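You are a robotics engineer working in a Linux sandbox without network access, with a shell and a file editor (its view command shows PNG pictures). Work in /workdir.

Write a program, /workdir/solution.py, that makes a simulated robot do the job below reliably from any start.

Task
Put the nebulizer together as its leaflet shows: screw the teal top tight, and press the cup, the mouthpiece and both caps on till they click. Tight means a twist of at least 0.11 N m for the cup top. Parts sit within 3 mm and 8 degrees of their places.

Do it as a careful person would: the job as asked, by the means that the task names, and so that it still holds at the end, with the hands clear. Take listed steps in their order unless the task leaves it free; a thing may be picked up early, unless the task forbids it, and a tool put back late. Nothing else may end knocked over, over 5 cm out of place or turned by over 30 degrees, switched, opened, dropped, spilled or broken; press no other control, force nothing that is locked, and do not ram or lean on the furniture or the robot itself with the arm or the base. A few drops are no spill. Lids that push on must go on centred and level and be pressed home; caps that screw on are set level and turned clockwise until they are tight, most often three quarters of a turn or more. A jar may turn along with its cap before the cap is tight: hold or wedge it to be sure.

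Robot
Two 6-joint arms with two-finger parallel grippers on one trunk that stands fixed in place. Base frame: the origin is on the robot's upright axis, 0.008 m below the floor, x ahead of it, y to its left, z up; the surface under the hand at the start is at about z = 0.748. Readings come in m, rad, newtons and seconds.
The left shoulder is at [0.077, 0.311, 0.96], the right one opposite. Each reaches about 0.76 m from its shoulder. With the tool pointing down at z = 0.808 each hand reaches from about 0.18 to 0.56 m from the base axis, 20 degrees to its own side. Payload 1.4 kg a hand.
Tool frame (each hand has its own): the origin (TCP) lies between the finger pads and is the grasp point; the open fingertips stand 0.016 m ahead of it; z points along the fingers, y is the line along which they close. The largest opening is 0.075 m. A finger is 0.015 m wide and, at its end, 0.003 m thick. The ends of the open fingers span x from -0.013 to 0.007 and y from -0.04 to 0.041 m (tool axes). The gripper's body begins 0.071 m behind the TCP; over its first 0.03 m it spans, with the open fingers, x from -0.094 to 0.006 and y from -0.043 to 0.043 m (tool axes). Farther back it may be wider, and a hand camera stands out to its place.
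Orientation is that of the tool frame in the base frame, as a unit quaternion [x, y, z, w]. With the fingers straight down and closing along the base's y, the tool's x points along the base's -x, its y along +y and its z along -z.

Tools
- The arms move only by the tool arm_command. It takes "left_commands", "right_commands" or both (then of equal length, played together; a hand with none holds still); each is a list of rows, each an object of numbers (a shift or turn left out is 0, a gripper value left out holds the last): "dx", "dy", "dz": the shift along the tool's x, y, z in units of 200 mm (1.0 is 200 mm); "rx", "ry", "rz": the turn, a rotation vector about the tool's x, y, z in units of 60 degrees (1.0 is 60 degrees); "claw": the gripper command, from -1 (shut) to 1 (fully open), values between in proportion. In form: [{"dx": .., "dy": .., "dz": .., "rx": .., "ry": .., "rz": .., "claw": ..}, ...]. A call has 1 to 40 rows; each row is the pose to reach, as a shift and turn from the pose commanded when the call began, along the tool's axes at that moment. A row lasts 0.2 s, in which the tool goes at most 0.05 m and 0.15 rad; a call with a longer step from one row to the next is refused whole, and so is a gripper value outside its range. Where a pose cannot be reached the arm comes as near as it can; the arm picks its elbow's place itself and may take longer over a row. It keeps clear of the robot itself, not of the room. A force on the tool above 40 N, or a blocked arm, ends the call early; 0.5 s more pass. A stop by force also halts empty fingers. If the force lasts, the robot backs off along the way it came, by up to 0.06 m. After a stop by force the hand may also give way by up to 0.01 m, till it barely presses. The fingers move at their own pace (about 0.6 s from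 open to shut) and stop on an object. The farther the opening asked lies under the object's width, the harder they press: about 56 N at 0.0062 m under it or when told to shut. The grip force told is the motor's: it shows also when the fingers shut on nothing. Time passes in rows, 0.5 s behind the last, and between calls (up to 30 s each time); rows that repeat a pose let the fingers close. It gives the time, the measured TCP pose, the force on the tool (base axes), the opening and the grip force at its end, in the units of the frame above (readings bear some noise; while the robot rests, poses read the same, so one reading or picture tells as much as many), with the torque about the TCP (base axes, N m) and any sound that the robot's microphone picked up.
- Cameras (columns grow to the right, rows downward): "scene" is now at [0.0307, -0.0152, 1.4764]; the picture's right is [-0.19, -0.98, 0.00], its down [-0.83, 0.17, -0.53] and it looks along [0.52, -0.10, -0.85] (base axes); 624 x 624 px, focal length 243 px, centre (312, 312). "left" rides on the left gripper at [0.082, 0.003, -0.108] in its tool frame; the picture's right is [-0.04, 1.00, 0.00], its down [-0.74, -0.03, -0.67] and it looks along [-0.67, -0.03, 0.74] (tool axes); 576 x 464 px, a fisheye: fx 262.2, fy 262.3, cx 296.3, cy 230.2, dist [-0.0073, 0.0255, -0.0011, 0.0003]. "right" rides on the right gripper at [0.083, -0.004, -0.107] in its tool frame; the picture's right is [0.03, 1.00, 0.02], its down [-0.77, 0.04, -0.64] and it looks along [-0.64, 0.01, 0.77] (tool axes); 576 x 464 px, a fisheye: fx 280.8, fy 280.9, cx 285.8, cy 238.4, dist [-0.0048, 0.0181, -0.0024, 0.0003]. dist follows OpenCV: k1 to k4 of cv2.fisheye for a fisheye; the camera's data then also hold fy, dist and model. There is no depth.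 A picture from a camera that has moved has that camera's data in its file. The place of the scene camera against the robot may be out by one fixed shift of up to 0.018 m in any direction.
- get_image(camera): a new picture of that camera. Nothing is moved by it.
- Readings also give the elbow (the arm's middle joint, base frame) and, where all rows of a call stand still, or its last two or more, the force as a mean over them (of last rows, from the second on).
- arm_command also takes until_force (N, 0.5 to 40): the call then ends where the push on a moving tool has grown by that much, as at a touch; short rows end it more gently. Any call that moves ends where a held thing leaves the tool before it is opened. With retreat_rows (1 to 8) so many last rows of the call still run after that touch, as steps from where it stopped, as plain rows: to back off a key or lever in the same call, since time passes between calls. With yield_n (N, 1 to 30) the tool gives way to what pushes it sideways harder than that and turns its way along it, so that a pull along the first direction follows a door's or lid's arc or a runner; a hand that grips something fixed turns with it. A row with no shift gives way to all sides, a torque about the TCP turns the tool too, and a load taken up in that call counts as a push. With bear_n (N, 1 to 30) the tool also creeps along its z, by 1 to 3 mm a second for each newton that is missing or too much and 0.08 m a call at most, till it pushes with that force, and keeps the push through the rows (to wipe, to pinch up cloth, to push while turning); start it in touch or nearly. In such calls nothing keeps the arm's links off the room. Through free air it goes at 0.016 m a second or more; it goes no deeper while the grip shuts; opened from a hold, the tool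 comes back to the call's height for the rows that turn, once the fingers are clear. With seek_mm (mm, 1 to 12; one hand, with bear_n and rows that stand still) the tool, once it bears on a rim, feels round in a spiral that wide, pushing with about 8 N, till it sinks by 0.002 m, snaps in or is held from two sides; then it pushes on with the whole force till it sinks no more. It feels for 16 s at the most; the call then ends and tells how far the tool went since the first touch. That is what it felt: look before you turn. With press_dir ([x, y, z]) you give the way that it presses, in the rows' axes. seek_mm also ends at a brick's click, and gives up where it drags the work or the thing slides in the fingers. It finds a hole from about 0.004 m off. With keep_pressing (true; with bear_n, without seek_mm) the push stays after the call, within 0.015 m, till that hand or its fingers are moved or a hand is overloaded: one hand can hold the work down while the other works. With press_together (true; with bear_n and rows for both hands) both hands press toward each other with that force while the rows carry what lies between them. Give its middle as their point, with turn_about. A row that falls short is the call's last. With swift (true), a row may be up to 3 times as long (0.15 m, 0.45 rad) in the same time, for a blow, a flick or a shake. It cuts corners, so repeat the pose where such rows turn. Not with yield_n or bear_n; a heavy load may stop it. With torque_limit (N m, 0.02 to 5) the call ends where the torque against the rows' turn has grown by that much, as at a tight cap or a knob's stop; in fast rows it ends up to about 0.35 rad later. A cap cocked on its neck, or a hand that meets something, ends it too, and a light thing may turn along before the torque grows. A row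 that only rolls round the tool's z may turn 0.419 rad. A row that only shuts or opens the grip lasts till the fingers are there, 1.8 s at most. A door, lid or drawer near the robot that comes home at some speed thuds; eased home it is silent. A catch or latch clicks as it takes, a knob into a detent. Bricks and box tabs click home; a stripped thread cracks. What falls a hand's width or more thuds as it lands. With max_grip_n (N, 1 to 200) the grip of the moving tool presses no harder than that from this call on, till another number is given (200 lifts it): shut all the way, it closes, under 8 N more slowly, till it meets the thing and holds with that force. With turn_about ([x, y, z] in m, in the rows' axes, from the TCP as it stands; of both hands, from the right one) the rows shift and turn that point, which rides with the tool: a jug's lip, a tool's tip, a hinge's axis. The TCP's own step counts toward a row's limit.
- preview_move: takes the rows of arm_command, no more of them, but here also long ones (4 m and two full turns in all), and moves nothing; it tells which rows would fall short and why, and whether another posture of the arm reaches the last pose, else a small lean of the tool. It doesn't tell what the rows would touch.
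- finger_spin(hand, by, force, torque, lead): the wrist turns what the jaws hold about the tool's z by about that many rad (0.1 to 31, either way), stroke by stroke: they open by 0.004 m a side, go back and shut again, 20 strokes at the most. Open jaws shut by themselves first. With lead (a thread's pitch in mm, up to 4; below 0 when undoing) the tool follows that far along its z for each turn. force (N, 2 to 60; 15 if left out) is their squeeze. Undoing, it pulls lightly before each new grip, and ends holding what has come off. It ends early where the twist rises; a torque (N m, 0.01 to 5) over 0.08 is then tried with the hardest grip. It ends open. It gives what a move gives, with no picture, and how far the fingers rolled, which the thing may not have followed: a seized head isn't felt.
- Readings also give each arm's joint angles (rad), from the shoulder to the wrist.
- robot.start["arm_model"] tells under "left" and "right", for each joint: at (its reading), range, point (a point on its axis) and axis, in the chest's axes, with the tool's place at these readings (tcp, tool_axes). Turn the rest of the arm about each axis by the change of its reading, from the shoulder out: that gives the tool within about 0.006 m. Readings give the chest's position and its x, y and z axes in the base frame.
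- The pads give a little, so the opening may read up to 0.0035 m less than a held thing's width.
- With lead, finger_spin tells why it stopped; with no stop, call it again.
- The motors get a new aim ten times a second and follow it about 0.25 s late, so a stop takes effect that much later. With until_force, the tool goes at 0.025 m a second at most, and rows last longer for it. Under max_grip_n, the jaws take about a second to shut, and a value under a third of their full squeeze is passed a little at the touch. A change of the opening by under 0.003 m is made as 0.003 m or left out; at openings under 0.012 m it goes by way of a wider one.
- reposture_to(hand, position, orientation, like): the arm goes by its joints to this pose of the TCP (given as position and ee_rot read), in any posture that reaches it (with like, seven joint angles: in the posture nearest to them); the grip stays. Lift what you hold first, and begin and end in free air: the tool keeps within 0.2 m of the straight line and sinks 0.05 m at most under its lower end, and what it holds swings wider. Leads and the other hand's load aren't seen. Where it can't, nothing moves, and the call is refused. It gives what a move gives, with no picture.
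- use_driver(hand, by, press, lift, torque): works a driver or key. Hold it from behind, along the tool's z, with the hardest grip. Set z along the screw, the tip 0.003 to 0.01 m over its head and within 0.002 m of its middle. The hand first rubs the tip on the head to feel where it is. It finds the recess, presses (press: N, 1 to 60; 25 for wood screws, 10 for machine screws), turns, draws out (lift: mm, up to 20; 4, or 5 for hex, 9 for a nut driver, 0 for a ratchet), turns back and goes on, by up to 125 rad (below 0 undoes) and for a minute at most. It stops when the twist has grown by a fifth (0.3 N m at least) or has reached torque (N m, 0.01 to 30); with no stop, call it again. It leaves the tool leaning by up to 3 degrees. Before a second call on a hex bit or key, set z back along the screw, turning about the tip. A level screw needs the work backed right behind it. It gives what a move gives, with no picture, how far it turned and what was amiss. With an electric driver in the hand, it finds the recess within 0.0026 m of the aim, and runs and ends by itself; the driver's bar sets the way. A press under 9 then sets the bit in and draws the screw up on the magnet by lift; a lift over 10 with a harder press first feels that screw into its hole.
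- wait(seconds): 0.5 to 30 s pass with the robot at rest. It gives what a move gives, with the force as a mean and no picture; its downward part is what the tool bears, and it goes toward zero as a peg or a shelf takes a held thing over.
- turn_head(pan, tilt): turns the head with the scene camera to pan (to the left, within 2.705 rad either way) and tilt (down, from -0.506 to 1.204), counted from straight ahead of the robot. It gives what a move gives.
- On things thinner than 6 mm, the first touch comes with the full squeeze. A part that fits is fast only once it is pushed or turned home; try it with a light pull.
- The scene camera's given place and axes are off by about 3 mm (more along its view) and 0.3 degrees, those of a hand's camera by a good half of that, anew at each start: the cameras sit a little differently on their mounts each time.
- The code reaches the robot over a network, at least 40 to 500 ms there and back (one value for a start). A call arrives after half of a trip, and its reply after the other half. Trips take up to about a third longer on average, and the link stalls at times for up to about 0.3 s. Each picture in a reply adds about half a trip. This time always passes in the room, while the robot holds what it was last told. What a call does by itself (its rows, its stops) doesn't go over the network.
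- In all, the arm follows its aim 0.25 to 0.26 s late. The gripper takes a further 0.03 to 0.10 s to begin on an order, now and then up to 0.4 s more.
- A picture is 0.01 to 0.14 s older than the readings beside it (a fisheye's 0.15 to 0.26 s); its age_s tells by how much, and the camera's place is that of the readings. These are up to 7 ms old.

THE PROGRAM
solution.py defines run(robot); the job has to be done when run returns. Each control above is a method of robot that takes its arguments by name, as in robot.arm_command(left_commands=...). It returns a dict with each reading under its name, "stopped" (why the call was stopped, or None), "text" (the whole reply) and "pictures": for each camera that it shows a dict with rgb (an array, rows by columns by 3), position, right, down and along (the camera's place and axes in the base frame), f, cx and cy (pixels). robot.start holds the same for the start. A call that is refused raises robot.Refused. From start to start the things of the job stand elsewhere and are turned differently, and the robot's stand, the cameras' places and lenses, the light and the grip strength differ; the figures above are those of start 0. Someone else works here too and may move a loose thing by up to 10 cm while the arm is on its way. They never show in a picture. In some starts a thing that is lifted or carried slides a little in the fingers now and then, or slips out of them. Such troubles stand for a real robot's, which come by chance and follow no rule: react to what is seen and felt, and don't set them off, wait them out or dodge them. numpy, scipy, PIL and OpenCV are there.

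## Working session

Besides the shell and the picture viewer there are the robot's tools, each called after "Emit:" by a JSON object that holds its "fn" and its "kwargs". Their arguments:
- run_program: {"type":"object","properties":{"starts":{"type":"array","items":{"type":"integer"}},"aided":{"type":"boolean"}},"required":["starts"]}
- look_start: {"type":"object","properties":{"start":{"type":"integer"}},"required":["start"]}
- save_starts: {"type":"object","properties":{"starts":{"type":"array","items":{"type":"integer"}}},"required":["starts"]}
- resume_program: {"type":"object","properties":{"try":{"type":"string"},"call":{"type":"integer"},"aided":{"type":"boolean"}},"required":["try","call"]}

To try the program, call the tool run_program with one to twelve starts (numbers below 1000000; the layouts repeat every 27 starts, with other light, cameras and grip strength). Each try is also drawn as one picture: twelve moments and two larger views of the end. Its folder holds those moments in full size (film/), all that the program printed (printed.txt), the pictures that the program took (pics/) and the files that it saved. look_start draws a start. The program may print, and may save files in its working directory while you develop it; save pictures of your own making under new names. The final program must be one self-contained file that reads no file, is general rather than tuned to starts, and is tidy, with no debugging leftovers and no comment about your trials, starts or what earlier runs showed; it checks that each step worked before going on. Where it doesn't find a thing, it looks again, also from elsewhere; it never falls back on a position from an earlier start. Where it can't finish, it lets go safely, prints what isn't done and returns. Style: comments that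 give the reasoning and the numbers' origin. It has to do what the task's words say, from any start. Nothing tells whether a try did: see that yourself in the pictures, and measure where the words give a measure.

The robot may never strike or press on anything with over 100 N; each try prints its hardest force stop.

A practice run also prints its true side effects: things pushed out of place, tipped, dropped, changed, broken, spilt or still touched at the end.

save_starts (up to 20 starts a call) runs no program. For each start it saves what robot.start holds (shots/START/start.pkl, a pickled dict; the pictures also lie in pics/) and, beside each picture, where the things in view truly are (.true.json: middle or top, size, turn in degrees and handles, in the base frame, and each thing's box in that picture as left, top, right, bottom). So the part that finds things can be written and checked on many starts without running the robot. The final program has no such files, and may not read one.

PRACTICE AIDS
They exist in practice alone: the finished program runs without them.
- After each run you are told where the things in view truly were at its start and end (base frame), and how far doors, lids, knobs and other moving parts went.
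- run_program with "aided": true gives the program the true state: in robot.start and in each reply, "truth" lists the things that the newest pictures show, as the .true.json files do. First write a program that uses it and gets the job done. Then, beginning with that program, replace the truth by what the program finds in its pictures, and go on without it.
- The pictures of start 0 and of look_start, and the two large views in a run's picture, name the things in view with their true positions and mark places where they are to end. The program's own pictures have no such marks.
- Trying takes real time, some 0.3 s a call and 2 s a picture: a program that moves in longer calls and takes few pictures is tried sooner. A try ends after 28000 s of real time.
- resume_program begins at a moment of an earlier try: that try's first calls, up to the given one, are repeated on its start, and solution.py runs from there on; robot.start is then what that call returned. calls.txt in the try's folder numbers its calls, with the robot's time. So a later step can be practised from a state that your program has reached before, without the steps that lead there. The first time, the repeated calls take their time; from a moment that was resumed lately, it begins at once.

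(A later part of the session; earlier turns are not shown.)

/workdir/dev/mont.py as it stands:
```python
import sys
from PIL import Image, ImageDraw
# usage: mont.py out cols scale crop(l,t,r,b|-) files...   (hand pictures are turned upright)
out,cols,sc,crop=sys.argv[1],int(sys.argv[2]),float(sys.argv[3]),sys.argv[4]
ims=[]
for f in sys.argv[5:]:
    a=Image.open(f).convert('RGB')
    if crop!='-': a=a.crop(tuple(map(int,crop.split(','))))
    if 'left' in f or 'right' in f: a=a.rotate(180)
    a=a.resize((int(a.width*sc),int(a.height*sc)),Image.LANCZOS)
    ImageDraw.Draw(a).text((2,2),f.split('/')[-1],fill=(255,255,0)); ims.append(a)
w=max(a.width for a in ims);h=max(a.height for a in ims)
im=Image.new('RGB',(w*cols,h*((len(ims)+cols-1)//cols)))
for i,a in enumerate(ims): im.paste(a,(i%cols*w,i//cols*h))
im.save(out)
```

```bash
cd /workdir/dev; cat > k0.py <<'EOF'
import numpy as np, cv2, pickle, time
from scipy.spatial.transform import Rotation as Rot
UP=np.array([0.,0,1])
def rot(v): return Rot.from_rotvec(v).as_matrix()
def rotvec(R): return Rot.from_matrix(R).as_rotvec()
def rx(a): c,s=np.cos(a),np.sin(a); return np.array([[1,0,0],[0,c,-s],[0,s,c]])
def ry(a): c,s=np.cos(a),np.sin(a); return np.array([[c,0,s],[0,1,0],[-s,0,c]])
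def rz(a): c,s=np.cos(a),np.sin(a); return np.array([[c,-s,0],[s,c,0],[0,0,1]])
norm=np.linalg.norm
rad=np.radians
def unit(v): return v/norm(v,axis=-1,keepdims=True)
def ori(yaw,pitch,roll=0): return rz(rad(yaw))@rx(rad(roll))@ry(np.pi-rad(pitch))
class Kin:
    def __init__(s,hand):
        s.m=-1 if hand=='left' else 1
        s.base=np.array([0.06,-0.3*s.m,0.96])
        s.l1=0.264; s.l2=np.hypot(0.06,0.245); s.bend=np.arctan2(0.06,0.245)
        s.lo=np.array([-2.58309,-1.53589,0.3,-1.53589,0.03491,-2.05949]); s.hi=np.array([3.01942,2.05949,3.05433,1.53589,3.10669,2.05949])
    def fk(s,q):
        a,b,c=q[1],q[1]+q[2]-s.bend,q[1]+q[2]+q[3]
        Z=rz(s.m*q[0])
        W=s.base+Z@np.array([0.02+s.l1*np.sin(a)+s.l2*np.sin(b)+0.074*np.sin(c),0,s.l1*np.cos(a)+s.l2*np.cos(b)+0.074*np.cos(c)])
        R=Z@ry(c)@rx(s.m*(q[4]-np.pi/2))@rz(s.m*q[5])
        return W+R@np.array([0.044,0,0.1664]),R
    def ik(s,p,R):
        W=p-R@np.array([0.044,0,0.1664])-s.base
        phi=np.arctan2(W[1],W[0]); M=rz(-phi)@R
        c=np.arctan2(M[0,2],M[2,2])%(2*np.pi); N=ry(-c)@M
        b5=np.arctan2(-N[1,2],N[2,2]); roll=np.arctan2(-N[0,1],N[0,0])
        r=np.hypot(W[0],W[1])-0.02-0.074*np.sin(c); z=W[2]-0.074*np.cos(c)
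        k=(r*r+z*z-s.l1**2-s.l2**2)/(2*s.l1*s.l2)
        if abs(k)>1: return None
        e=np.arccos(k); a=np.arctan2(r,z)-np.arctan2(s.l2*np.sin(e),s.l1+s.l2*k)
        q=np.array([s.m*phi,a,e+s.bend,c-a-e-s.bend,np.pi/2+s.m*b5,s.m*roll])
        return q if (q>s.lo).all() and (q<s.hi).all() else None
class Arm0:
    def __init__(s,robot,h,log):
        s.r=robot;s.h=h;s.k=Kin(h);s.log=log;s.read(robot.start);s.cp,s.cR=s.p.copy(),s.R.copy()
    def read(s,r):
        s.last=r;s.p=np.array(r[s.h+'_position']);s.R=Rot.from_quat(r[s.h+'_ee_rot']).as_matrix();s.q=np.delete(r[s.h+'_joint angles'],2)
    def rows(s,poses,claw=None):
        out=[]
        for p,R in poses:
            v=np.r_[s.cR.T@(p-s.cp)/0.2,rotvec(s.cR.T@R)/(np.pi/3)]
            d=dict(zip(('dx','dy','dz','rx','ry','rz'),map(float,v)))
            if claw is not None: d['claw']=float(claw)
            out.append(d)
        return out
    def play(s,poses,claw=None,**kw):
        r=s.r.arm_command(**{s.h+'_commands':s.rows(poses,claw)},**kw);s.cp,s.cR=poses[-1];s.read(r)
        s.log.append(dict(r,hand=s.h,cmd=(s.cp,s.cR)))
        ex=[l for l in r['text'].split('\n') if not l.startswith(('left_','right_','chest','head','t:')) and 'joints allow' not in l]
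        if ex or r['stopped']: print('   !',r['stopped'],ex)
        return r
    def go(s,p,R,claw=None,**kw):
        p=np.array(p,float);q1=s.k.ik(p,R);q0=s.k.ik(s.cp,s.cR)
        if q1 is None: print('unreachable',s.h,p);return None
        n=int(max(norm(p-s.cp)/0.03,norm(rotvec(s.cR.T@R))/0.1,abs(q1-q0).max()/0.12))+1
        return s.play([s.k.fk(q0+(q1-q0)*i/n) for i in list(range(1,n+1))+[n]],claw,**kw)
    def pic(s,c=None):
        r=s.r.get_image(camera=c or s.h);s.log.append(r);return r
EOF
cat > e1.py <<'EOF'
def run(robot):
    np.set_printoptions(precision=4,suppress=True,linewidth=200)
    t0=time.time()
    log=[robot.start]
    A={h:Arm0(robot,h,log) for h in('left','right')}
    T={t['name']:t for t in robot.start['truth']}
    c=np.array(T['nebulizer compressor']['centre']); c[2]+=0.03
    rng=np.random.default_rng(1)
    for h,a in A.items():
        print(a.k.fk(a.q)[0]-a.p,a.k.ik(a.p,a.R)-a.q)
        a.go([0.3,-0.4*a.k.m,0.98],ori(0,0))
    for h,a in A.items():
        az=np.degrees(np.arctan2(*(c-a.k.base)[1::-1])); n=0
        while n<14:
            yaw=az+rng.uniform(-60,60); pitch=rng.uniform(0,50); R=ori(yaw,pitch,rng.uniform(-8,8))
            p=c+[rng.uniform(-0.08,0.06),rng.uniform(-0.07,0.07),rng.uniform(0.07,0.16)]
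            q=a.k.ik(p,R)
            cam=p+R@[0.082,0,-0.108]; v=R.T@unit(c-cam)
            if q is None or q[2]<0.5 or v@[-0.67,0,0.74]<np.cos(rad(33)): continue
            a.go(p,R); a.pic(); n+=1
            print(h,round(yaw),round(pitch),'dq',a.q-q,'dp',a.p-p,a.last[h+'_contact_force'],a.last[h+'_torque'])
            if n%5==0: a.pic('scene')
        a.go([0.3,-0.4*a.k.m,0.98],ori(0,0))
    a.pic('scene')
    print('time',time.time()-t0)
    # joint friction test
    a=A['right']; a.go([0.52,-0.1,0.92],ori(25,35)); q0=a.k.ik(a.cp,a.cR)
    for d in [0,0.005,0.01,0.015,0.02,0.03,0.04,0.06,0.055,0.05,0.045,0.04,0.035,0.03,0.025,0.02,0.01,0,-0.02,-0.06,0,0,0.06,0]:
        a.play([a.k.fk(q0+d*np.array([1,1,-1,1,1,1]))])
        print(d,(a.q-q0)*[1,1,-1,1,1,1],a.last['right_contact_force'],a.last['right_torque'])
    print('time',time.time()-t0)
    print(robot.preview_move(right_commands=[dict(dx=0.1)]))
    r=robot.reposture_to(hand='right',position=[0.5,-0.1,0.93],orientation=Rot.from_matrix(ori(25,35)).as_quat().tolist()); print(r['text'])
    pickle.dump(log,open('log.pkl','wb'))
EOF
cat k0.py e1.py > ../solution.py
```

```text
(no output)
```

Emit:
{"fn": "run_program", "kwargs": {"starts": [2,24,13], "aided": true}}

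```text
start 2: the program ran to its end; ended at 111 s after 92 calls; force stops 0; side effects: none; picture: runs/005_start2/film.png
truly, at the start (base frame, m): nebulizer compressor middle [0.535, 0.073, 0.778], turned -86.0 degrees; air filter middle [0.432, 0.266, 0.754], turned -81.0 degrees; saline vial middle [0.468, 0.358, 0.766], turned 97.0 degrees; mist baffle middle [0.477, 0.291, 0.764], turned -109.0 degrees; filter cap middle [0.432, 0.339, 0.757], turned 144.0 degrees; medicine cup middle [0.526, -0.089, 0.77], turned 178.0 degrees; cup top middle [0.522, -0.158, 0.762], turned -110.0 degrees; mouthpiece middle [0.597, -0.152, 0.766], turned 179.0 degrees; valve cap middle [0.611, -0.09, 0.749], turned -168.0 degrees; nebulizer filter tray middle [0.462, 0.313, 0.746], turned -81.0 degrees
truly, at the end (base frame, m): nebulizer compressor middle [0.535, 0.073, 0.778], turned -86.0 degrees; air filter middle [0.432, 0.266, 0.754], turned -81.0 degrees; saline vial middle [0.468, 0.358, 0.766], turned 97.0 degrees; mist baffle middle [0.477, 0.291, 0.764], turned -109.0 degrees; filter cap middle [0.432, 0.339, 0.757], turned 144.0 degrees; medicine cup middle [0.526, -0.089, 0.77], turned 178.0 degrees; cup top middle [0.522, -0.158, 0.762], turned -110.0 degrees; mouthpiece middle [0.597, -0.152, 0.766], turned 179.0 degrees; valve cap middle [0.611, -0.09, 0.749], turned -168.0 degrees; nebulizer cup tray middle [0.559, -0.132, 0.748], turned -91.0 degrees; nebulizer filter tray middle [0.462, 0.313, 0.746], turned -81.0 degrees; nebulizer leaflet middle [0.8, 0.128, 0.87], turned -74.0 degrees
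zer compressor', 'centre': [0.535, 0.073, 0.778], 'size': [0.19, 0.13, 0.081], 'yaw': -86.0, 'tilt': 0, 'foot_top_z': [0.737, 0.818]}, {'name': 'air filter', 'centre': [0.432, 0.266, 0.754], 'size': [0.02, 0.02, 0.026], 'yaw': -81.0, 'tilt': 0, 'foot_top_z': [0.741, 0.767]}, {'name': 'saline vial', 'centre': [0.468, 0.358, 0.766], 'size': [0.014, 0.014, 0.05], 'yaw': 97.0, 'tilt': 0, 'foot_top_z': [0.741, 0.791]}, {'name': 'mist baffle', 'centre': [0.477, 0.291, 0.764], 'size': [0.028, 0.028, 0.046], 'yaw': -109.0, 'tilt': 0, 'foot_top_z': [0.741, 0.787]}, {'name': 'filter cap', 'centre': [0.432, 0.339, 0.757], 'size': [0.034, 0.034, 0.032], 'yaw': 144.0, 'tilt': 0, 'foot_top_z': [0.741, 0.773]}, {'name': 'medicine cup', 'centre': [0.526, -0.089, 0.77], 'size': [0.04, 0.04, 0.056], 'yaw': 178.0, 'tilt': 0, 'foot_top_z': [0.742, 0.798]}, {'name': 'cup top', 'centre': [0.522, -0.158, 0.762], 'size': [0.048, 0.048, 0.042], 'yaw': -110.0, 'tilt': 0, 'foot_top_z': [0.741, 0.783]}, {'name': 'mouthpiece', 'centre': [0.597, -0.152, 0.766], 'size': [0.028, 0.07, 0.05], 'yaw': 179.0, 'tilt': 2, 'foot_top_z': [0.739, 0.792]}, {'name': 'valve cap', 'centre': [0.611, -0.09, 0.749], 'size': [0.029, 0.029, 0.016], 'yaw': -168.0, 'tilt': 0, 'foot_top_z': [0.741, 0.757]}, {'name': 'nebulizer cup tray', 'centre': [0.559, -0.132, 0.748], 'size': [0.17, 0.15, 0.021], 'yaw': -91.0, 'tilt': 0, 'foot_top_z': [0.737, 0.758]}, {'name': 'nebulizer filter tray', 'centre': [0.462, 0.313, 0.746], 'size': [0.17, 0.15, 0.018], 'yaw': -81.0, 'tilt': 0, 'foot_top_z': [0.737, 0.755]}, {'name': 'nebulizer leaflet', 'centre': [0.8, 0.128, 0.87], 'size': [0.42, 0.193, 0.265], 'yaw': -74.0, 'tilt': 0, 'foot_top_z': [0.737, 1.002]}], 'pictures': {}}
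t: 111.2
left_position: [0.3024, 0.4008, 0.9777]
left_ee_rot: [0.005, 1.0, -0.003, -0.004]
left_contact_force: [2.5, 1.1, 1.1]
left_torque: [0.01, 0.05, 0.0]
left_gripper_width: 0.075
left_gripper_force: 0.0
left_joint angles: [-0.339, 0.127, 0.0, 1.7, 1.325, 1.567, -0.349]
left_elbow: [0.1109, 0.318, 1.222]
right_position: [0.5029, -0.1013, 0.9269]
right_ee_rot: [-0.205, 0.932, 0.064, 0.293]
right_contact_force: [2.5, 1.5, -0.1]
right_torque: [-0.01, -0.04, -0.01]
right_gripper_width: 0.075
right_gripper_force: 0.1
right_joint angles: [0.421, 0.457, 0.0, 1.545, 0.532, 1.566, -0.01]
right_elbow: [0.185, -0.2441, 1.1971]
chest position: [0.0, 0.0002, 0.96]
chest axes: [[1.0, 0.0, 0.0], [0.0, 1.0, 0.0], [0.0, 0.0, 1.0]]
head pan, tilt: [0.225, 0.922]

start 24: the program ran to its end; ended at 113 s after 92 calls; force stops 0; side effects: none; picture: runs/005_start24/film.png
truly, at the start (base frame, m): nebulizer compressor middle [0.555, 0.002, 0.779], turned -91.0 degrees; air filter middle [0.497, 0.191, 0.756], turned -30.0 degrees; saline vial middle [0.519, 0.238, 0.768], turned 2.0 degrees; mist baffle middle [0.529, 0.165, 0.766], turned 165.0 degrees; filter cap middle [0.495, 0.265, 0.759], turned 48.0 degrees; medicine cup middle [0.527, -0.205, 0.763], turned 50.0 degrees; cup top middle [0.507, -0.288, 0.764], turned -65.0 degrees; mouthpiece middle [0.572, -0.267, 0.768], turned -176.0 degrees; valve cap middle [0.564, -0.191, 0.751], turned 46.0 degrees; nebulizer cup tray middle [0.531, -0.251, 0.749], turned -84.0 degrees; nebulizer filter tray middle [0.528, 0.212, 0.748], turned -86.0 degrees
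truly, at the end (base frame, m): nebulizer compressor middle [0.555, 0.002, 0.779], turned -91.0 degrees; air filter middle [0.497, 0.191, 0.756], turned -30.0 degrees; saline vial middle [0.519, 0.238, 0.768], turned 2.0 degrees; mist baffle middle [0.529, 0.165, 0.766], turned 165.0 degrees; filter cap middle [0.495, 0.265, 0.759], turned 48.0 degrees; medicine cup middle [0.527, -0.205, 0.763], turned 50.0 degrees; cup top middle [0.507, -0.288, 0.764], turned -65.0 degrees; mouthpiece middle [0.572, -0.267, 0.768], turned -176.0 degrees; valve cap middle [0.564, -0.191, 0.751], turned 46.0 degrees; nebulizer cup tray middle [0.531, -0.251, 0.749], turned -84.0 degrees; nebulizer leaflet middle [0.805, 0.03, 0.872], turned -85.0 degrees; nebulizer filter tray middle [0.528, 0.212, 0.748], turned -86.0 degrees
essor', 'centre': [0.555, 0.002, 0.779], 'size': [0.19, 0.13, 0.081], 'yaw': -91.0, 'tilt': 0, 'foot_top_z': [0.739, 0.82]}, {'name': 'air filter', 'centre': [0.497, 0.191, 0.756], 'size': [0.02, 0.02, 0.026], 'yaw': -30.0, 'tilt': 0, 'foot_top_z': [0.743, 0.769]}, {'name': 'saline vial', 'centre': [0.519, 0.238, 0.768], 'size': [0.014, 0.014, 0.05], 'yaw': 2.0, 'tilt': 0, 'foot_top_z': [0.743, 0.793]}, {'name': 'mist baffle', 'centre': [0.529, 0.165, 0.766], 'size': [0.028, 0.028, 0.046], 'yaw': 165.0, 'tilt': 0, 'foot_top_z': [0.743, 0.789]}, {'name': 'filter cap', 'centre': [0.495, 0.265, 0.759], 'size': [0.034, 0.034, 0.032], 'yaw': 48.0, 'tilt': 0, 'foot_top_z': [0.743, 0.775]}, {'name': 'medicine cup', 'centre': [0.527, -0.205, 0.763], 'size': [0.04, 0.04, 0.056], 'yaw': 50.0, 'tilt': 90, 'foot_top_z': [0.743, 0.783]}, {'name': 'cup top', 'centre': [0.507, -0.288, 0.764], 'size': [0.048, 0.048, 0.042], 'yaw': -65.0, 'tilt': 0, 'foot_top_z': [0.743, 0.785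]}, {'name': 'mouthpiece', 'centre': [0.572, -0.267, 0.768], 'size': [0.028, 0.07, 0.05], 'yaw': -176.0, 'tilt': 2, 'foot_top_z': [0.741, 0.794]}, {'name': 'valve cap', 'centre': [0.564, -0.191, 0.751], 'size': [0.029, 0.029, 0.016], 'yaw': 46.0, 'tilt': 0, 'foot_top_z': [0.743, 0.759]}, {'name': 'nebulizer cup tray', 'centre': [0.531, -0.251, 0.749], 'size': [0.17, 0.15, 0.021], 'yaw': -84.0, 'tilt': 0, 'foot_top_z': [0.739, 0.76]}, {'name': 'nebulizer leaflet', 'centre': [0.805, 0.03, 0.872], 'size': [0.42, 0.193, 0.265], 'yaw': -85.0, 'tilt': 0, 'foot_top_z': [0.739, 1.004]}, {'name': 'nebulizer filter tray', 'centre': [0.528, 0.212, 0.748], 'size': [0.17, 0.15, 0.018], 'yaw': -86.0, 'tilt': 0, 'foot_top_z': [0.739, 0.757]}], 'pictures': {}}
t: 112.5
left_position: [0.3027, 0.3979, 0.9784]
left_ee_rot: [0.001, 1.0, -0.002, -0.001]
left_contact_force: [3.1, 0.8, 1.0]
left_torque: [0.02, -0.01, -0.03]
left_gripper_width: 0.0749
left_gripper_force: 0.1
left_joint angles: [-0.33, 0.12, 0.0, 1.705, 1.319, 1.569, -0.332]
left_elbow: [0.1091, 0.3172, 1.2221]
right_position: [0.5012, -0.1019, 0.9261]
right_ee_rot: [-0.207, 0.933, 0.063, 0.287]
right_contact_force: [5.7, 1.6, 0.5]
right_torque: [-0.01, 0.01, 0.02]
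right_gripper_width: 0.0749
right_gripper_force: 0.0
right_joint angles: [0.421, 0.459, 0.0, 1.539, 0.545, 1.564, -0.012]
right_elbow: [0.1849, -0.2439, 1.1969]
chest position: [0.0002, -0.0001, 0.9602]
chest axes: [[1.0, 0.0, 0.0], [0.0, 1.0, 0.0], [0.0, 0.0, 1.0]]
head pan, tilt: [0.061, 0.759]

start 13: the program ran to its end; ended at 141 s after 92 calls; force stops 0; side effects: none; picture: runs/005_start13/film.png
truly, at the start (base frame, m): nebulizer compressor middle [0.509, 0.035, 0.787], turned -91.0 degrees; air filter middle [0.487, 0.255, 0.763], turned -88.0 degrees; saline vial middle [0.566, 0.304, 0.776], turned -166.0 degrees; mist baffle middle [0.55, 0.266, 0.773], turned -169.0 degrees; filter cap middle [0.51, 0.316, 0.766], turned 115.0 degrees; medicine cup middle [0.462, -0.161, 0.779], turned -65.0 degrees; cup top middle [0.466, -0.315, 0.767], turned 4.0 degrees; mouthpiece middle [0.543, -0.21, 0.775], turned 171.0 degrees; valve cap middle [0.571, -0.125, 0.758], turned -77.0 degrees; nebulizer cup tray middle [0.509, -0.183, 0.757], turned -99.0 degrees; nebulizer filter tray middle [0.522, 0.278, 0.755], turned -79.0 degrees
truly, at the end (base frame, m): nebulizer compressor middle [0.509, 0.035, 0.787], turned -91.0 degrees; air filter middle [0.487, 0.255, 0.763], turned -88.0 degrees; saline vial middle [0.566, 0.304, 0.776], turned -166.0 degrees; mist baffle middle [0.55, 0.266, 0.773], turned -169.0 degrees; filter cap middle [0.51, 0.316, 0.766], turned 115.0 degrees; medicine cup middle [0.462, -0.161, 0.779], turned -65.0 degrees; cup top middle [0.466, -0.315, 0.767], turned 4.0 degrees; mouthpiece middle [0.543, -0.21, 0.775], turned 171.0 degrees; valve cap middle [0.571, -0.125, 0.758], turned -77.0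 degrees; nebulizer cup tray middle [0.509, -0.183, 0.757], turned -99.0 degrees; nebulizer leaflet middle [0.769, 0.027, 0.879], turned -92.0 degrees; nebulizer filter tray middle [0.522, 0.278, 0.755], turned -79.0 degrees
ressor', 'centre': [0.509, 0.035, 0.787], 'size': [0.194, 0.133, 0.083], 'yaw': -91.0, 'tilt': 0, 'foot_top_z': [0.746, 0.829]}, {'name': 'air filter', 'centre': [0.487, 0.255, 0.763], 'size': [0.02, 0.02, 0.027], 'yaw': -88.0, 'tilt': 0, 'foot_top_z': [0.75, 0.777]}, {'name': 'saline vial', 'centre': [0.566, 0.304, 0.776], 'size': [0.014, 0.014, 0.051], 'yaw': -166.0, 'tilt': 0, 'foot_top_z': [0.75, 0.801]}, {'name': 'mist baffle', 'centre': [0.55, 0.266, 0.773], 'size': [0.029, 0.029, 0.047], 'yaw': -169.0, 'tilt': 0, 'foot_top_z': [0.75, 0.797]}, {'name': 'filter cap', 'centre': [0.51, 0.316, 0.766], 'size': [0.035, 0.035, 0.033], 'yaw': 115.0, 'tilt': 0, 'foot_top_z': [0.75, 0.783]}, {'name': 'medicine cup', 'centre': [0.462, -0.161, 0.779], 'size': [0.041, 0.041, 0.057], 'yaw': -65.0, 'tilt': 0, 'foot_top_z': [0.75, 0.807]}, {'name': 'cup top', 'centre': [0.466, -0.315, 0.767], 'size': [0.049, 0.049, 0.043], 'yaw': 4.0, 'tilt': 0, 'foot_top_z': [0.746, 0.789]}, {'name': 'mouthpiece', 'centre': [0.543, -0.21, 0.775], 'size': [0.029, 0.072, 0.051], 'yaw': 171.0, 'tilt': 2, 'foot_top_z': [0.748, 0.802]}, {'name': 'valve cap', 'centre': [0.571, -0.125, 0.758], 'size': [0.03, 0.03, 0.016], 'yaw': -77.0, 'tilt': 0, 'foot_top_z': [0.75, 0.766]}, {'name': 'nebulizer cup tray', 'centre': [0.509, -0.183, 0.757], 'size': [0.174, 0.153, 0.021], 'yaw': -99.0, 'tilt': 0, 'foot_top_z': [0.746, 0.767]}, {'name': 'nebulizer leaflet', 'centre': [0.769, 0.027, 0.879], 'size': [0.42, 0.193, 0.265], 'yaw': -92.0, 'tilt': 0, 'foot_top_z': [0.746, 1.011]}, {'name': 'nebulizer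 filter tray', 'centre': [0.522, 0.278, 0.755], 'size': [0.174, 0.153, 0.018], 'yaw': -79.0, 'tilt': 0, 'foot_top_z': [0.746, 0.764]}], 'pictures': {}}
t: 141.0
left_position: [0.3026, 0.3999, 0.9785]
left_ee_rot: [0.005, 1.0, -0.004, -0.002]
left_contact_force: [2.2, 0.8, 0.8]
left_torque: [0.03, -0.02, -0.03]
left_gripper_width: 0.075
left_gripper_force: 0.1
left_joint angles: [-0.337, 0.124, 0.0, 1.7, 1.323, 1.564, -0.347]
left_elbow: [0.1101, 0.3169, 1.222]
right_position: [0.5015, -0.1011, 0.9261]
right_ee_rot: [-0.207, 0.933, 0.064, 0.287]
right_contact_force: [5.4, 1.1, 0.3]
right_torque: [-0.01, 0.05, 0.0]
right_gripper_width: 0.075
right_gripper_force: 0.0
right_joint angles: [0.421, 0.461, 0.0, 1.538, 0.546, 1.559, -0.012]
right_elbow: [0.1851, -0.2441, 1.1958]
chest position: [0.0001, 0.0001, 0.96]
chest axes: [[1.0, 0.0, 0.0], [0.0, 1.0, 0.0], [0.0, 0.0, 1.0]]
head pan, tilt: [-0.063, 0.99]
```

```bash
cd /workdir; ls runs; cat runs/*_start2/printed.txt | cut -c1-400
```

```text
003_start0
005_start13
005_start2
005_start24
[-0.      0.0003 -0.0005] [ 0.0004 -0.0014 -0.0004  0.0001 -0.0007  0.0004]
[-0.0002 -0.0005  0.    ] [ 0.0014  0.0009 -0.0008  0.0012 -0.0014 -0.0006]
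left 14 20 dq [ 0.0031 -0.0102  0.0074  0.0028 -0.0047 -0.0014] dp [-0.0029 -0.0005  0.0021] [-2.1, -0.1, -0.1] [0.02, 0.08, -0.06]
left 22 21 dq [-0.0017 -0.0148  0.0112 -0.0118 -0.0062 -0.0045] dp [0.0002 0.0003 0.0029] [-2.9, 2.2, 0.3] [-0.07, 0.01, -0.04]
left 14 44 dq [-0.0065  0.0081  0.0034 -0.0007 -0.0106  0.0005] dp [-0.001   0.0017 -0.0055] [0.8, 0.5, -0.4] [-0.02, 0.02, -0.02]
left -3 9 dq [-0.0023 -0.0216  0.0253 -0.012   0.0065  0.0033] dp [0.0003 0.0026 0.0036] [-2.4, 1.9, -0.3] [0.0, -0.03, 0.0]
left -73 32 dq [ 0.0017 -0.0182  0.0196  0.0001  0.007   0.0036] dp [-0.0026  0.0006  0.003 ] [-7.8, 2.1, -1.6] [0.03, 0.01, 0.06]
left 19 32 dq [-0.0037  0.0136  0.0043 -0.0049 -0.0073 -0.007 ] dp [-0.001   0.0016 -0.0078] [-1.4, 2.6, -0.2] [-0.01, 0.0, -0.04]
left 34 12 dq [ 0.0011 -0.0194  0.0233 -0.0167  0.0027 -0.006 ] dp [-0.0002  0.0006  0.003 ] [-3.6, 1.3, -1.8] [-0.02, -0.03, -0.02]
left -3 25 dq [ 0.0016  0.0113 -0.0181  0.019   0.0011  0.0064] dp [-0.001  -0.0001 -0.0012] [2.2, -1.5, 0.1] [-0.01, 0.04, 0.03]
left -40 25 dq [ 0.0016  0.0147  0.0018 -0.003   0.007   0.0051] dp [-0.0003  0.0003 -0.0072] [1.0, -0.6, -1.1] [0.0, -0.04, 0.0]
left -70 11 dq [-0.0056  0.0014 -0.0074 -0.0008 -0.0111  0.0064] dp [ 0.0011 -0.0002  0.0015] [1.5, -1.1, 1.4] [-0.01, 0.02, 0.01]
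left 18 37 dq [-0.0062  0.0198 -0.0111  0.0111 -0.0108 -0.0018] dp [ 0.0003  0.0007 -0.0054] [2.7, -1.2, -0.6] [0.0, 0.03, 0.03]
left 26 31 dq [-0.0013 -0.0033 -0.     -0.0059  0.008  -0.0099] dp [0.0023 0.0013 0.0025] [-2.0, 1.7, 0.0] [0.0, -0.01, -0.04]
left 30 23 dq [ 0.0001 -0.0159  0.0152 -0.011   0.0012 -0.0065] dp [0.0003 0.0007 0.0036] [-2.6, 2.4, -1.1] [-0.02, -0.01, -0.03]
left -78 3 dq [ 0.0037 -0.0103  0.0014 -0.004   0.0055  0.0037] dp [ 0.0009 -0.0013  0.0047] [-2.4, 1.0, -0.8] [0.02, -0.03, -0.02]
right 11 29 dq [-0.0013  0.028  -0.0586  0.0325 -0.0021 -0.0038] dp [0.0015 0.0008 0.0016] [2.5, 1.3, 1.7] [-0.03, 0.04, 0.0]
right 73 34 dq [ 0.0059  0.0208 -0.0091  0.006   0.0103  0.0011] dp [-0.0004  0.0007 -0.0076] [1.5, 0.9, -0.3] [0.0, 0.03, -0.05]
right 74 45 dq [ 0.0042 -0.0068 -0.0014  0.0107  0.0068 -0.0028] dp [-0.0018  0.0002  0.0029] [-3.2, -1.9, -0.4] [-0.09, 0.01, 0.01]
right 16 36 dq [-0.0038  0.0157 -0.0073 -0.004  -0.0055 -0.0068] dp [ 0.0021  0.0007 -0.0052] [2.0, 1.4, 0.2] [0.03, 0.02, 0.03]
right 69 46 dq [ 0.0047  0.0131  0.0021 -0.0036  0.0096  0.0005] dp [-0.001  -0.0002 -0.0072] [2.0, 1.0, -1.0] [-0.01, 0.04, -0.01]
right 2 32 dq [-0.0016 -0.0182  0.0182 -0.0126 -0.0008 -0.0065] dp [ 0.0005 -0.001   0.0047] [-2.6, -3.4, -0.1] [0.03, 0.01, 0.04]
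right 35 29 dq [ 0.0027  0.0092  0.0082 -0.0057  0.0059  0.0028] dp [-0.0015  0.0002 -0.0071] [2.9, 3.1, 1.4] [0.0, 0.0, -0.06]
right 75 33 dq [ 0.006  -0.0086 -0.0108  0.0124  0.0106  0.0037] dp [0.     0.0013 0.0072] [0.4, 0.2, 0.8] [-0.04, 0.01, -0.01]
right 33 40 dq [-0.0048  0.0158 -0.006   0.0064 -0.0091 -0.0061] dp [-0.     -0.0015 -0.0071] [2.7, 2.5, -0.5] [0.0, 0.06, 0.07]
right 55 33 dq [ 0.0035 -0.0095  0.0042 -0.0037  0.0082  0.0043] dp [-0.0004  0.0011  0.0042] [-1.8, -0.2, -1.1] [0.01, -0.02, -0.01]
right -2 44 dq [-0.007   0.0165 -0.0028 -0.0064 -0.0074 -0.009 ] dp [ 0.0023 -0.0008 -0.007 ] [2.2, 2.4, 0.3] [0.02, 0.0, 0.05]
right 48 37 dq [ 0.0045  0.013  -0.0009  0.0017  0.0111  0.0015] dp [-0.0011  0.0001 -0.0065] [1.8, 1.9, 0.4] [-0.04, 0.01, -0.04]
right 6 23 dq [-0.0038 -0.0122  0.0067 -0.0024 -0.0037 -0.0085] dp [ 0.0007 -0.0014  0.0043] [-2.4, -3.4, -0.7] [0.05, 0.04, 0.04]
right 31 30 dq [ 0.0021  0.03   -0.0182  0.0195  0.0034  0.0011] dp [-0.0021 -0.0008 -0.012 ] [-0.3, 0.0, -1.7] [-0.01, -0.01, -0.06]
time 76.08398222923279
0 [ 0.0054 -0.0191 -0.0226  0.0016  0.0053  0.0004] [-3.6, -1.2, -0.3] [-0.02, 0.07, 0.05]
0.005 [ 0.0074 -0.0101 -0.0086  0.0066  0.0053  0.0034] [-3.9, -2.3, -1.2] [0.0, 0.01, -0.05]
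0.01 [ 0.0074 -0.0061 -0.0066  0.0046  0.0063  0.0034] [-1.0, -0.5, 0.2] [-0.04, 0.08, 0.01]
0.015 [0.0124 0.0039 0.0034 0.0116 0.0103 0.0144] [-2.4, -2.3, -0.8] [-0.03, -0.02, 0.01]
0.02 [0.0174 0.0089 0.0124 0.0186 0.0133 0.0154] [-3.6, -2.1, -0.4] [0.03, 0.0, 0.03]
0.03 [0.0284 0.0159 0.0144 0.0186 0.0273 0.0264] [-3.9, -2.2, -1.0] [0.0, 0.0, 0.02]
0.04 [0.0364 0.0299 0.0304 0.0306 0.0363 0.0384] [-3.1, -1.9, 0.4] [0.05, -0.05, 0.01]
0.06 [0.0574 0.0549 0.0564 0.0556 0.0573 0.0544] [-1.6, -0.9, -1.7] [0.02, 0.02, 0.03]
0.055 [0.0544 0.0529 0.0544 0.0536 0.0533 0.0544] [0.6, 0.7, 0.2] [-0.04, 0.01, 0.03]
0.05 [0.0524 0.0529 0.0564 0.0536 0.0533 0.0524] [0.0, 0.1, 0.0] [-0.04, 0.02, -0.03]
0.045 [0.0494 0.0529 0.0524 0.0446 0.0553 0.0484] [3.5, 2.0, 0.7] [-0.03, 0.08, 0.0]
0.04 [0.0424 0.0529 0.0494 0.0416 0.0433 0.0414] [4.7, 2.3, 0.9] [-0.01, 0.06, 0.04]
0.035 [0.0384 0.0529 0.0474 0.0416 0.0413 0.0384] [0.2, 0.3, -0.1] [0.03, 0.0, -0.02]
0.03 [0.0294 0.0419 0.0314 0.0296 0.0333 0.0264] [2.1, 1.2, 0.2] [-0.02, 0.04, -0.05]
0.025 [0.0294 0.0439 0.0314 0.0296 0.0313 0.0264] [0.3, 0.1, -1.2] [-0.03, -0.04, 0.0]
0.02 [0.0264 0.0439 0.0314 0.0296 0.0293 0.0264] [1.9, 0.7, -0.1] [0.0, -0.01, 0.0]
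0.01 [0.0154 0.0299 0.0214 0.0186 0.0203 0.0144] [3.1, 0.8, -0.5] [-0.01, -0.01, -0.03]
0 [0.0014 0.0149 0.0024 0.0036 0.0033 0.0034] [1.9, 1.6, -0.4] [-0.02, 0.02, 0.01]
-0.02 [-0.0156 -0.0051 -0.0156 -0.0164 -0.0107 -0.0156] [1.3, 1.1, 0.1] [-0.04, -0.01, -0.03]
-0.06 [-0.0556 -0.0471 -0.0536 -0.0514 -0.0497 -0.0556] [0.9, 0.2, 0.3] [-0.01, -0.01, -0.03]
0 [-0.0016 -0.0151 -0.0176 -0.0124  0.0013 -0.0036] [-0.5, -1.4, -0.4] [0.0, 0.0, 0.01]
0 [-0.0016 -0.0151 -0.0176 -0.0124  0.0013 -0.0036] [-2.9, -1.3, -1.1] [0.02, -0.01, 0.03]
0.06 [0.0594 0.0509 0.0454 0.0536 0.0573 0.0544] [-4.4, -2.1, -0.5] [0.04, 0.04, 0.07]
0 [ 0.0084  0.0149 -0.0036 -0.0024  0.0123  0.0074] [5.0, 2.5, 0.5] [-0.03, 0.07, -0.03]
time 90.29801058769226
{'stopped': None, 'text': 'every row is in reach', 'every row is in reach': '', 'truth': [{'name': 'nebulizer compressor', 'centre': [0.535, 0.073, 0.778], 'size': [0.19, 0.13, 0.081], 'yaw': -86.0, 'tilt': 0, 'foot_top_z': [0.737, 0.818]}, {'name': 'air filter', 'centre': [0.432, 0.266, 0.754], 'size': [0.02, 0.02, 0.026], 'yaw': -81.0, 'tilt': 0, 'foot_top_z': [0.741, 0.767]}, {'name': 'saline v
t: 111.2
left_position: [0.3024, 0.4008, 0.9777]
left_ee_rot: [0.005, 1.0, -0.003, -0.004]
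left_contact_force: [2.5, 1.1, 1.1]
left_torque: [0.01, 0.05, 0.0]
left_gripper_width: 0.075
left_gripper_force: 0.0
left_joint angles: [-0.339, 0.127, 0.0, 1.7, 1.325, 1.567, -0.349]
left_elbow: [0.1109, 0.318, 1.222]
right_position: [0.5029, -0.1013, 0.9269]
right_ee_rot: [-0.205, 0.932, 0.064, 0.293]
right_contact_force: [2.5, 1.5, -0.1]
right_torque: [-0.01, -0.04, -0.01]
right_gripper_width: 0.075
right_gripper_force: 0.1
right_joint angles: [0.421, 0.457, 0.0, 1.545, 0.532, 1.566, -0.01]
right_elbow: [0.185, -0.2441, 1.1971]
chest position: [0.0, 0.0002, 0.96]
chest axes: [[1.0, 0.0, 0.0], [0.0, 1.0, 0.0], [0.0, 0.0, 1.0]]
head pan, tilt: [0.225, 0.922]
```

```bash
cd /workdir/runs/005_start2; ls . ; ls pics/*.png | tr '\n' ' '; cd pics; python3 /workdir/dev/mont.py /tmp/a.png 3 1 - $(ls *left.png | sed -n '2p;4p;6p;11p;15p') $(ls *right.png | sed -n '2p;4p;8p;12p')
```

```text
calls.txt
film
film.png
log.pkl
pics
printed.txt
solution.py
pics/000_left.png pics/000_right.png pics/000_scene.png pics/005_left.png pics/007_left.png pics/009_left.png pics/012_left.png pics/014_left.png pics/015_scene.png pics/017_left.png pics/020_left.png pics/022_left.png pics/024_left.png pics/027_left.png pics/028_scene.png pics/030_left.png pics/033_left.png pics/035_left.png pics/038_left.png pics/042_right.png pics/044_right.png pics/046_right.png pics/049_right.png pics/051_right.png pics/052_scene.png pics/054_right.png pics/057_right.png pics/059_right.png pics/062_right.png pics/064_right.png pics/065_scene.png pics/067_right.png pics/070_right.png pics/072_right.png pics/074_right.png pics/077_scene.png 
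```

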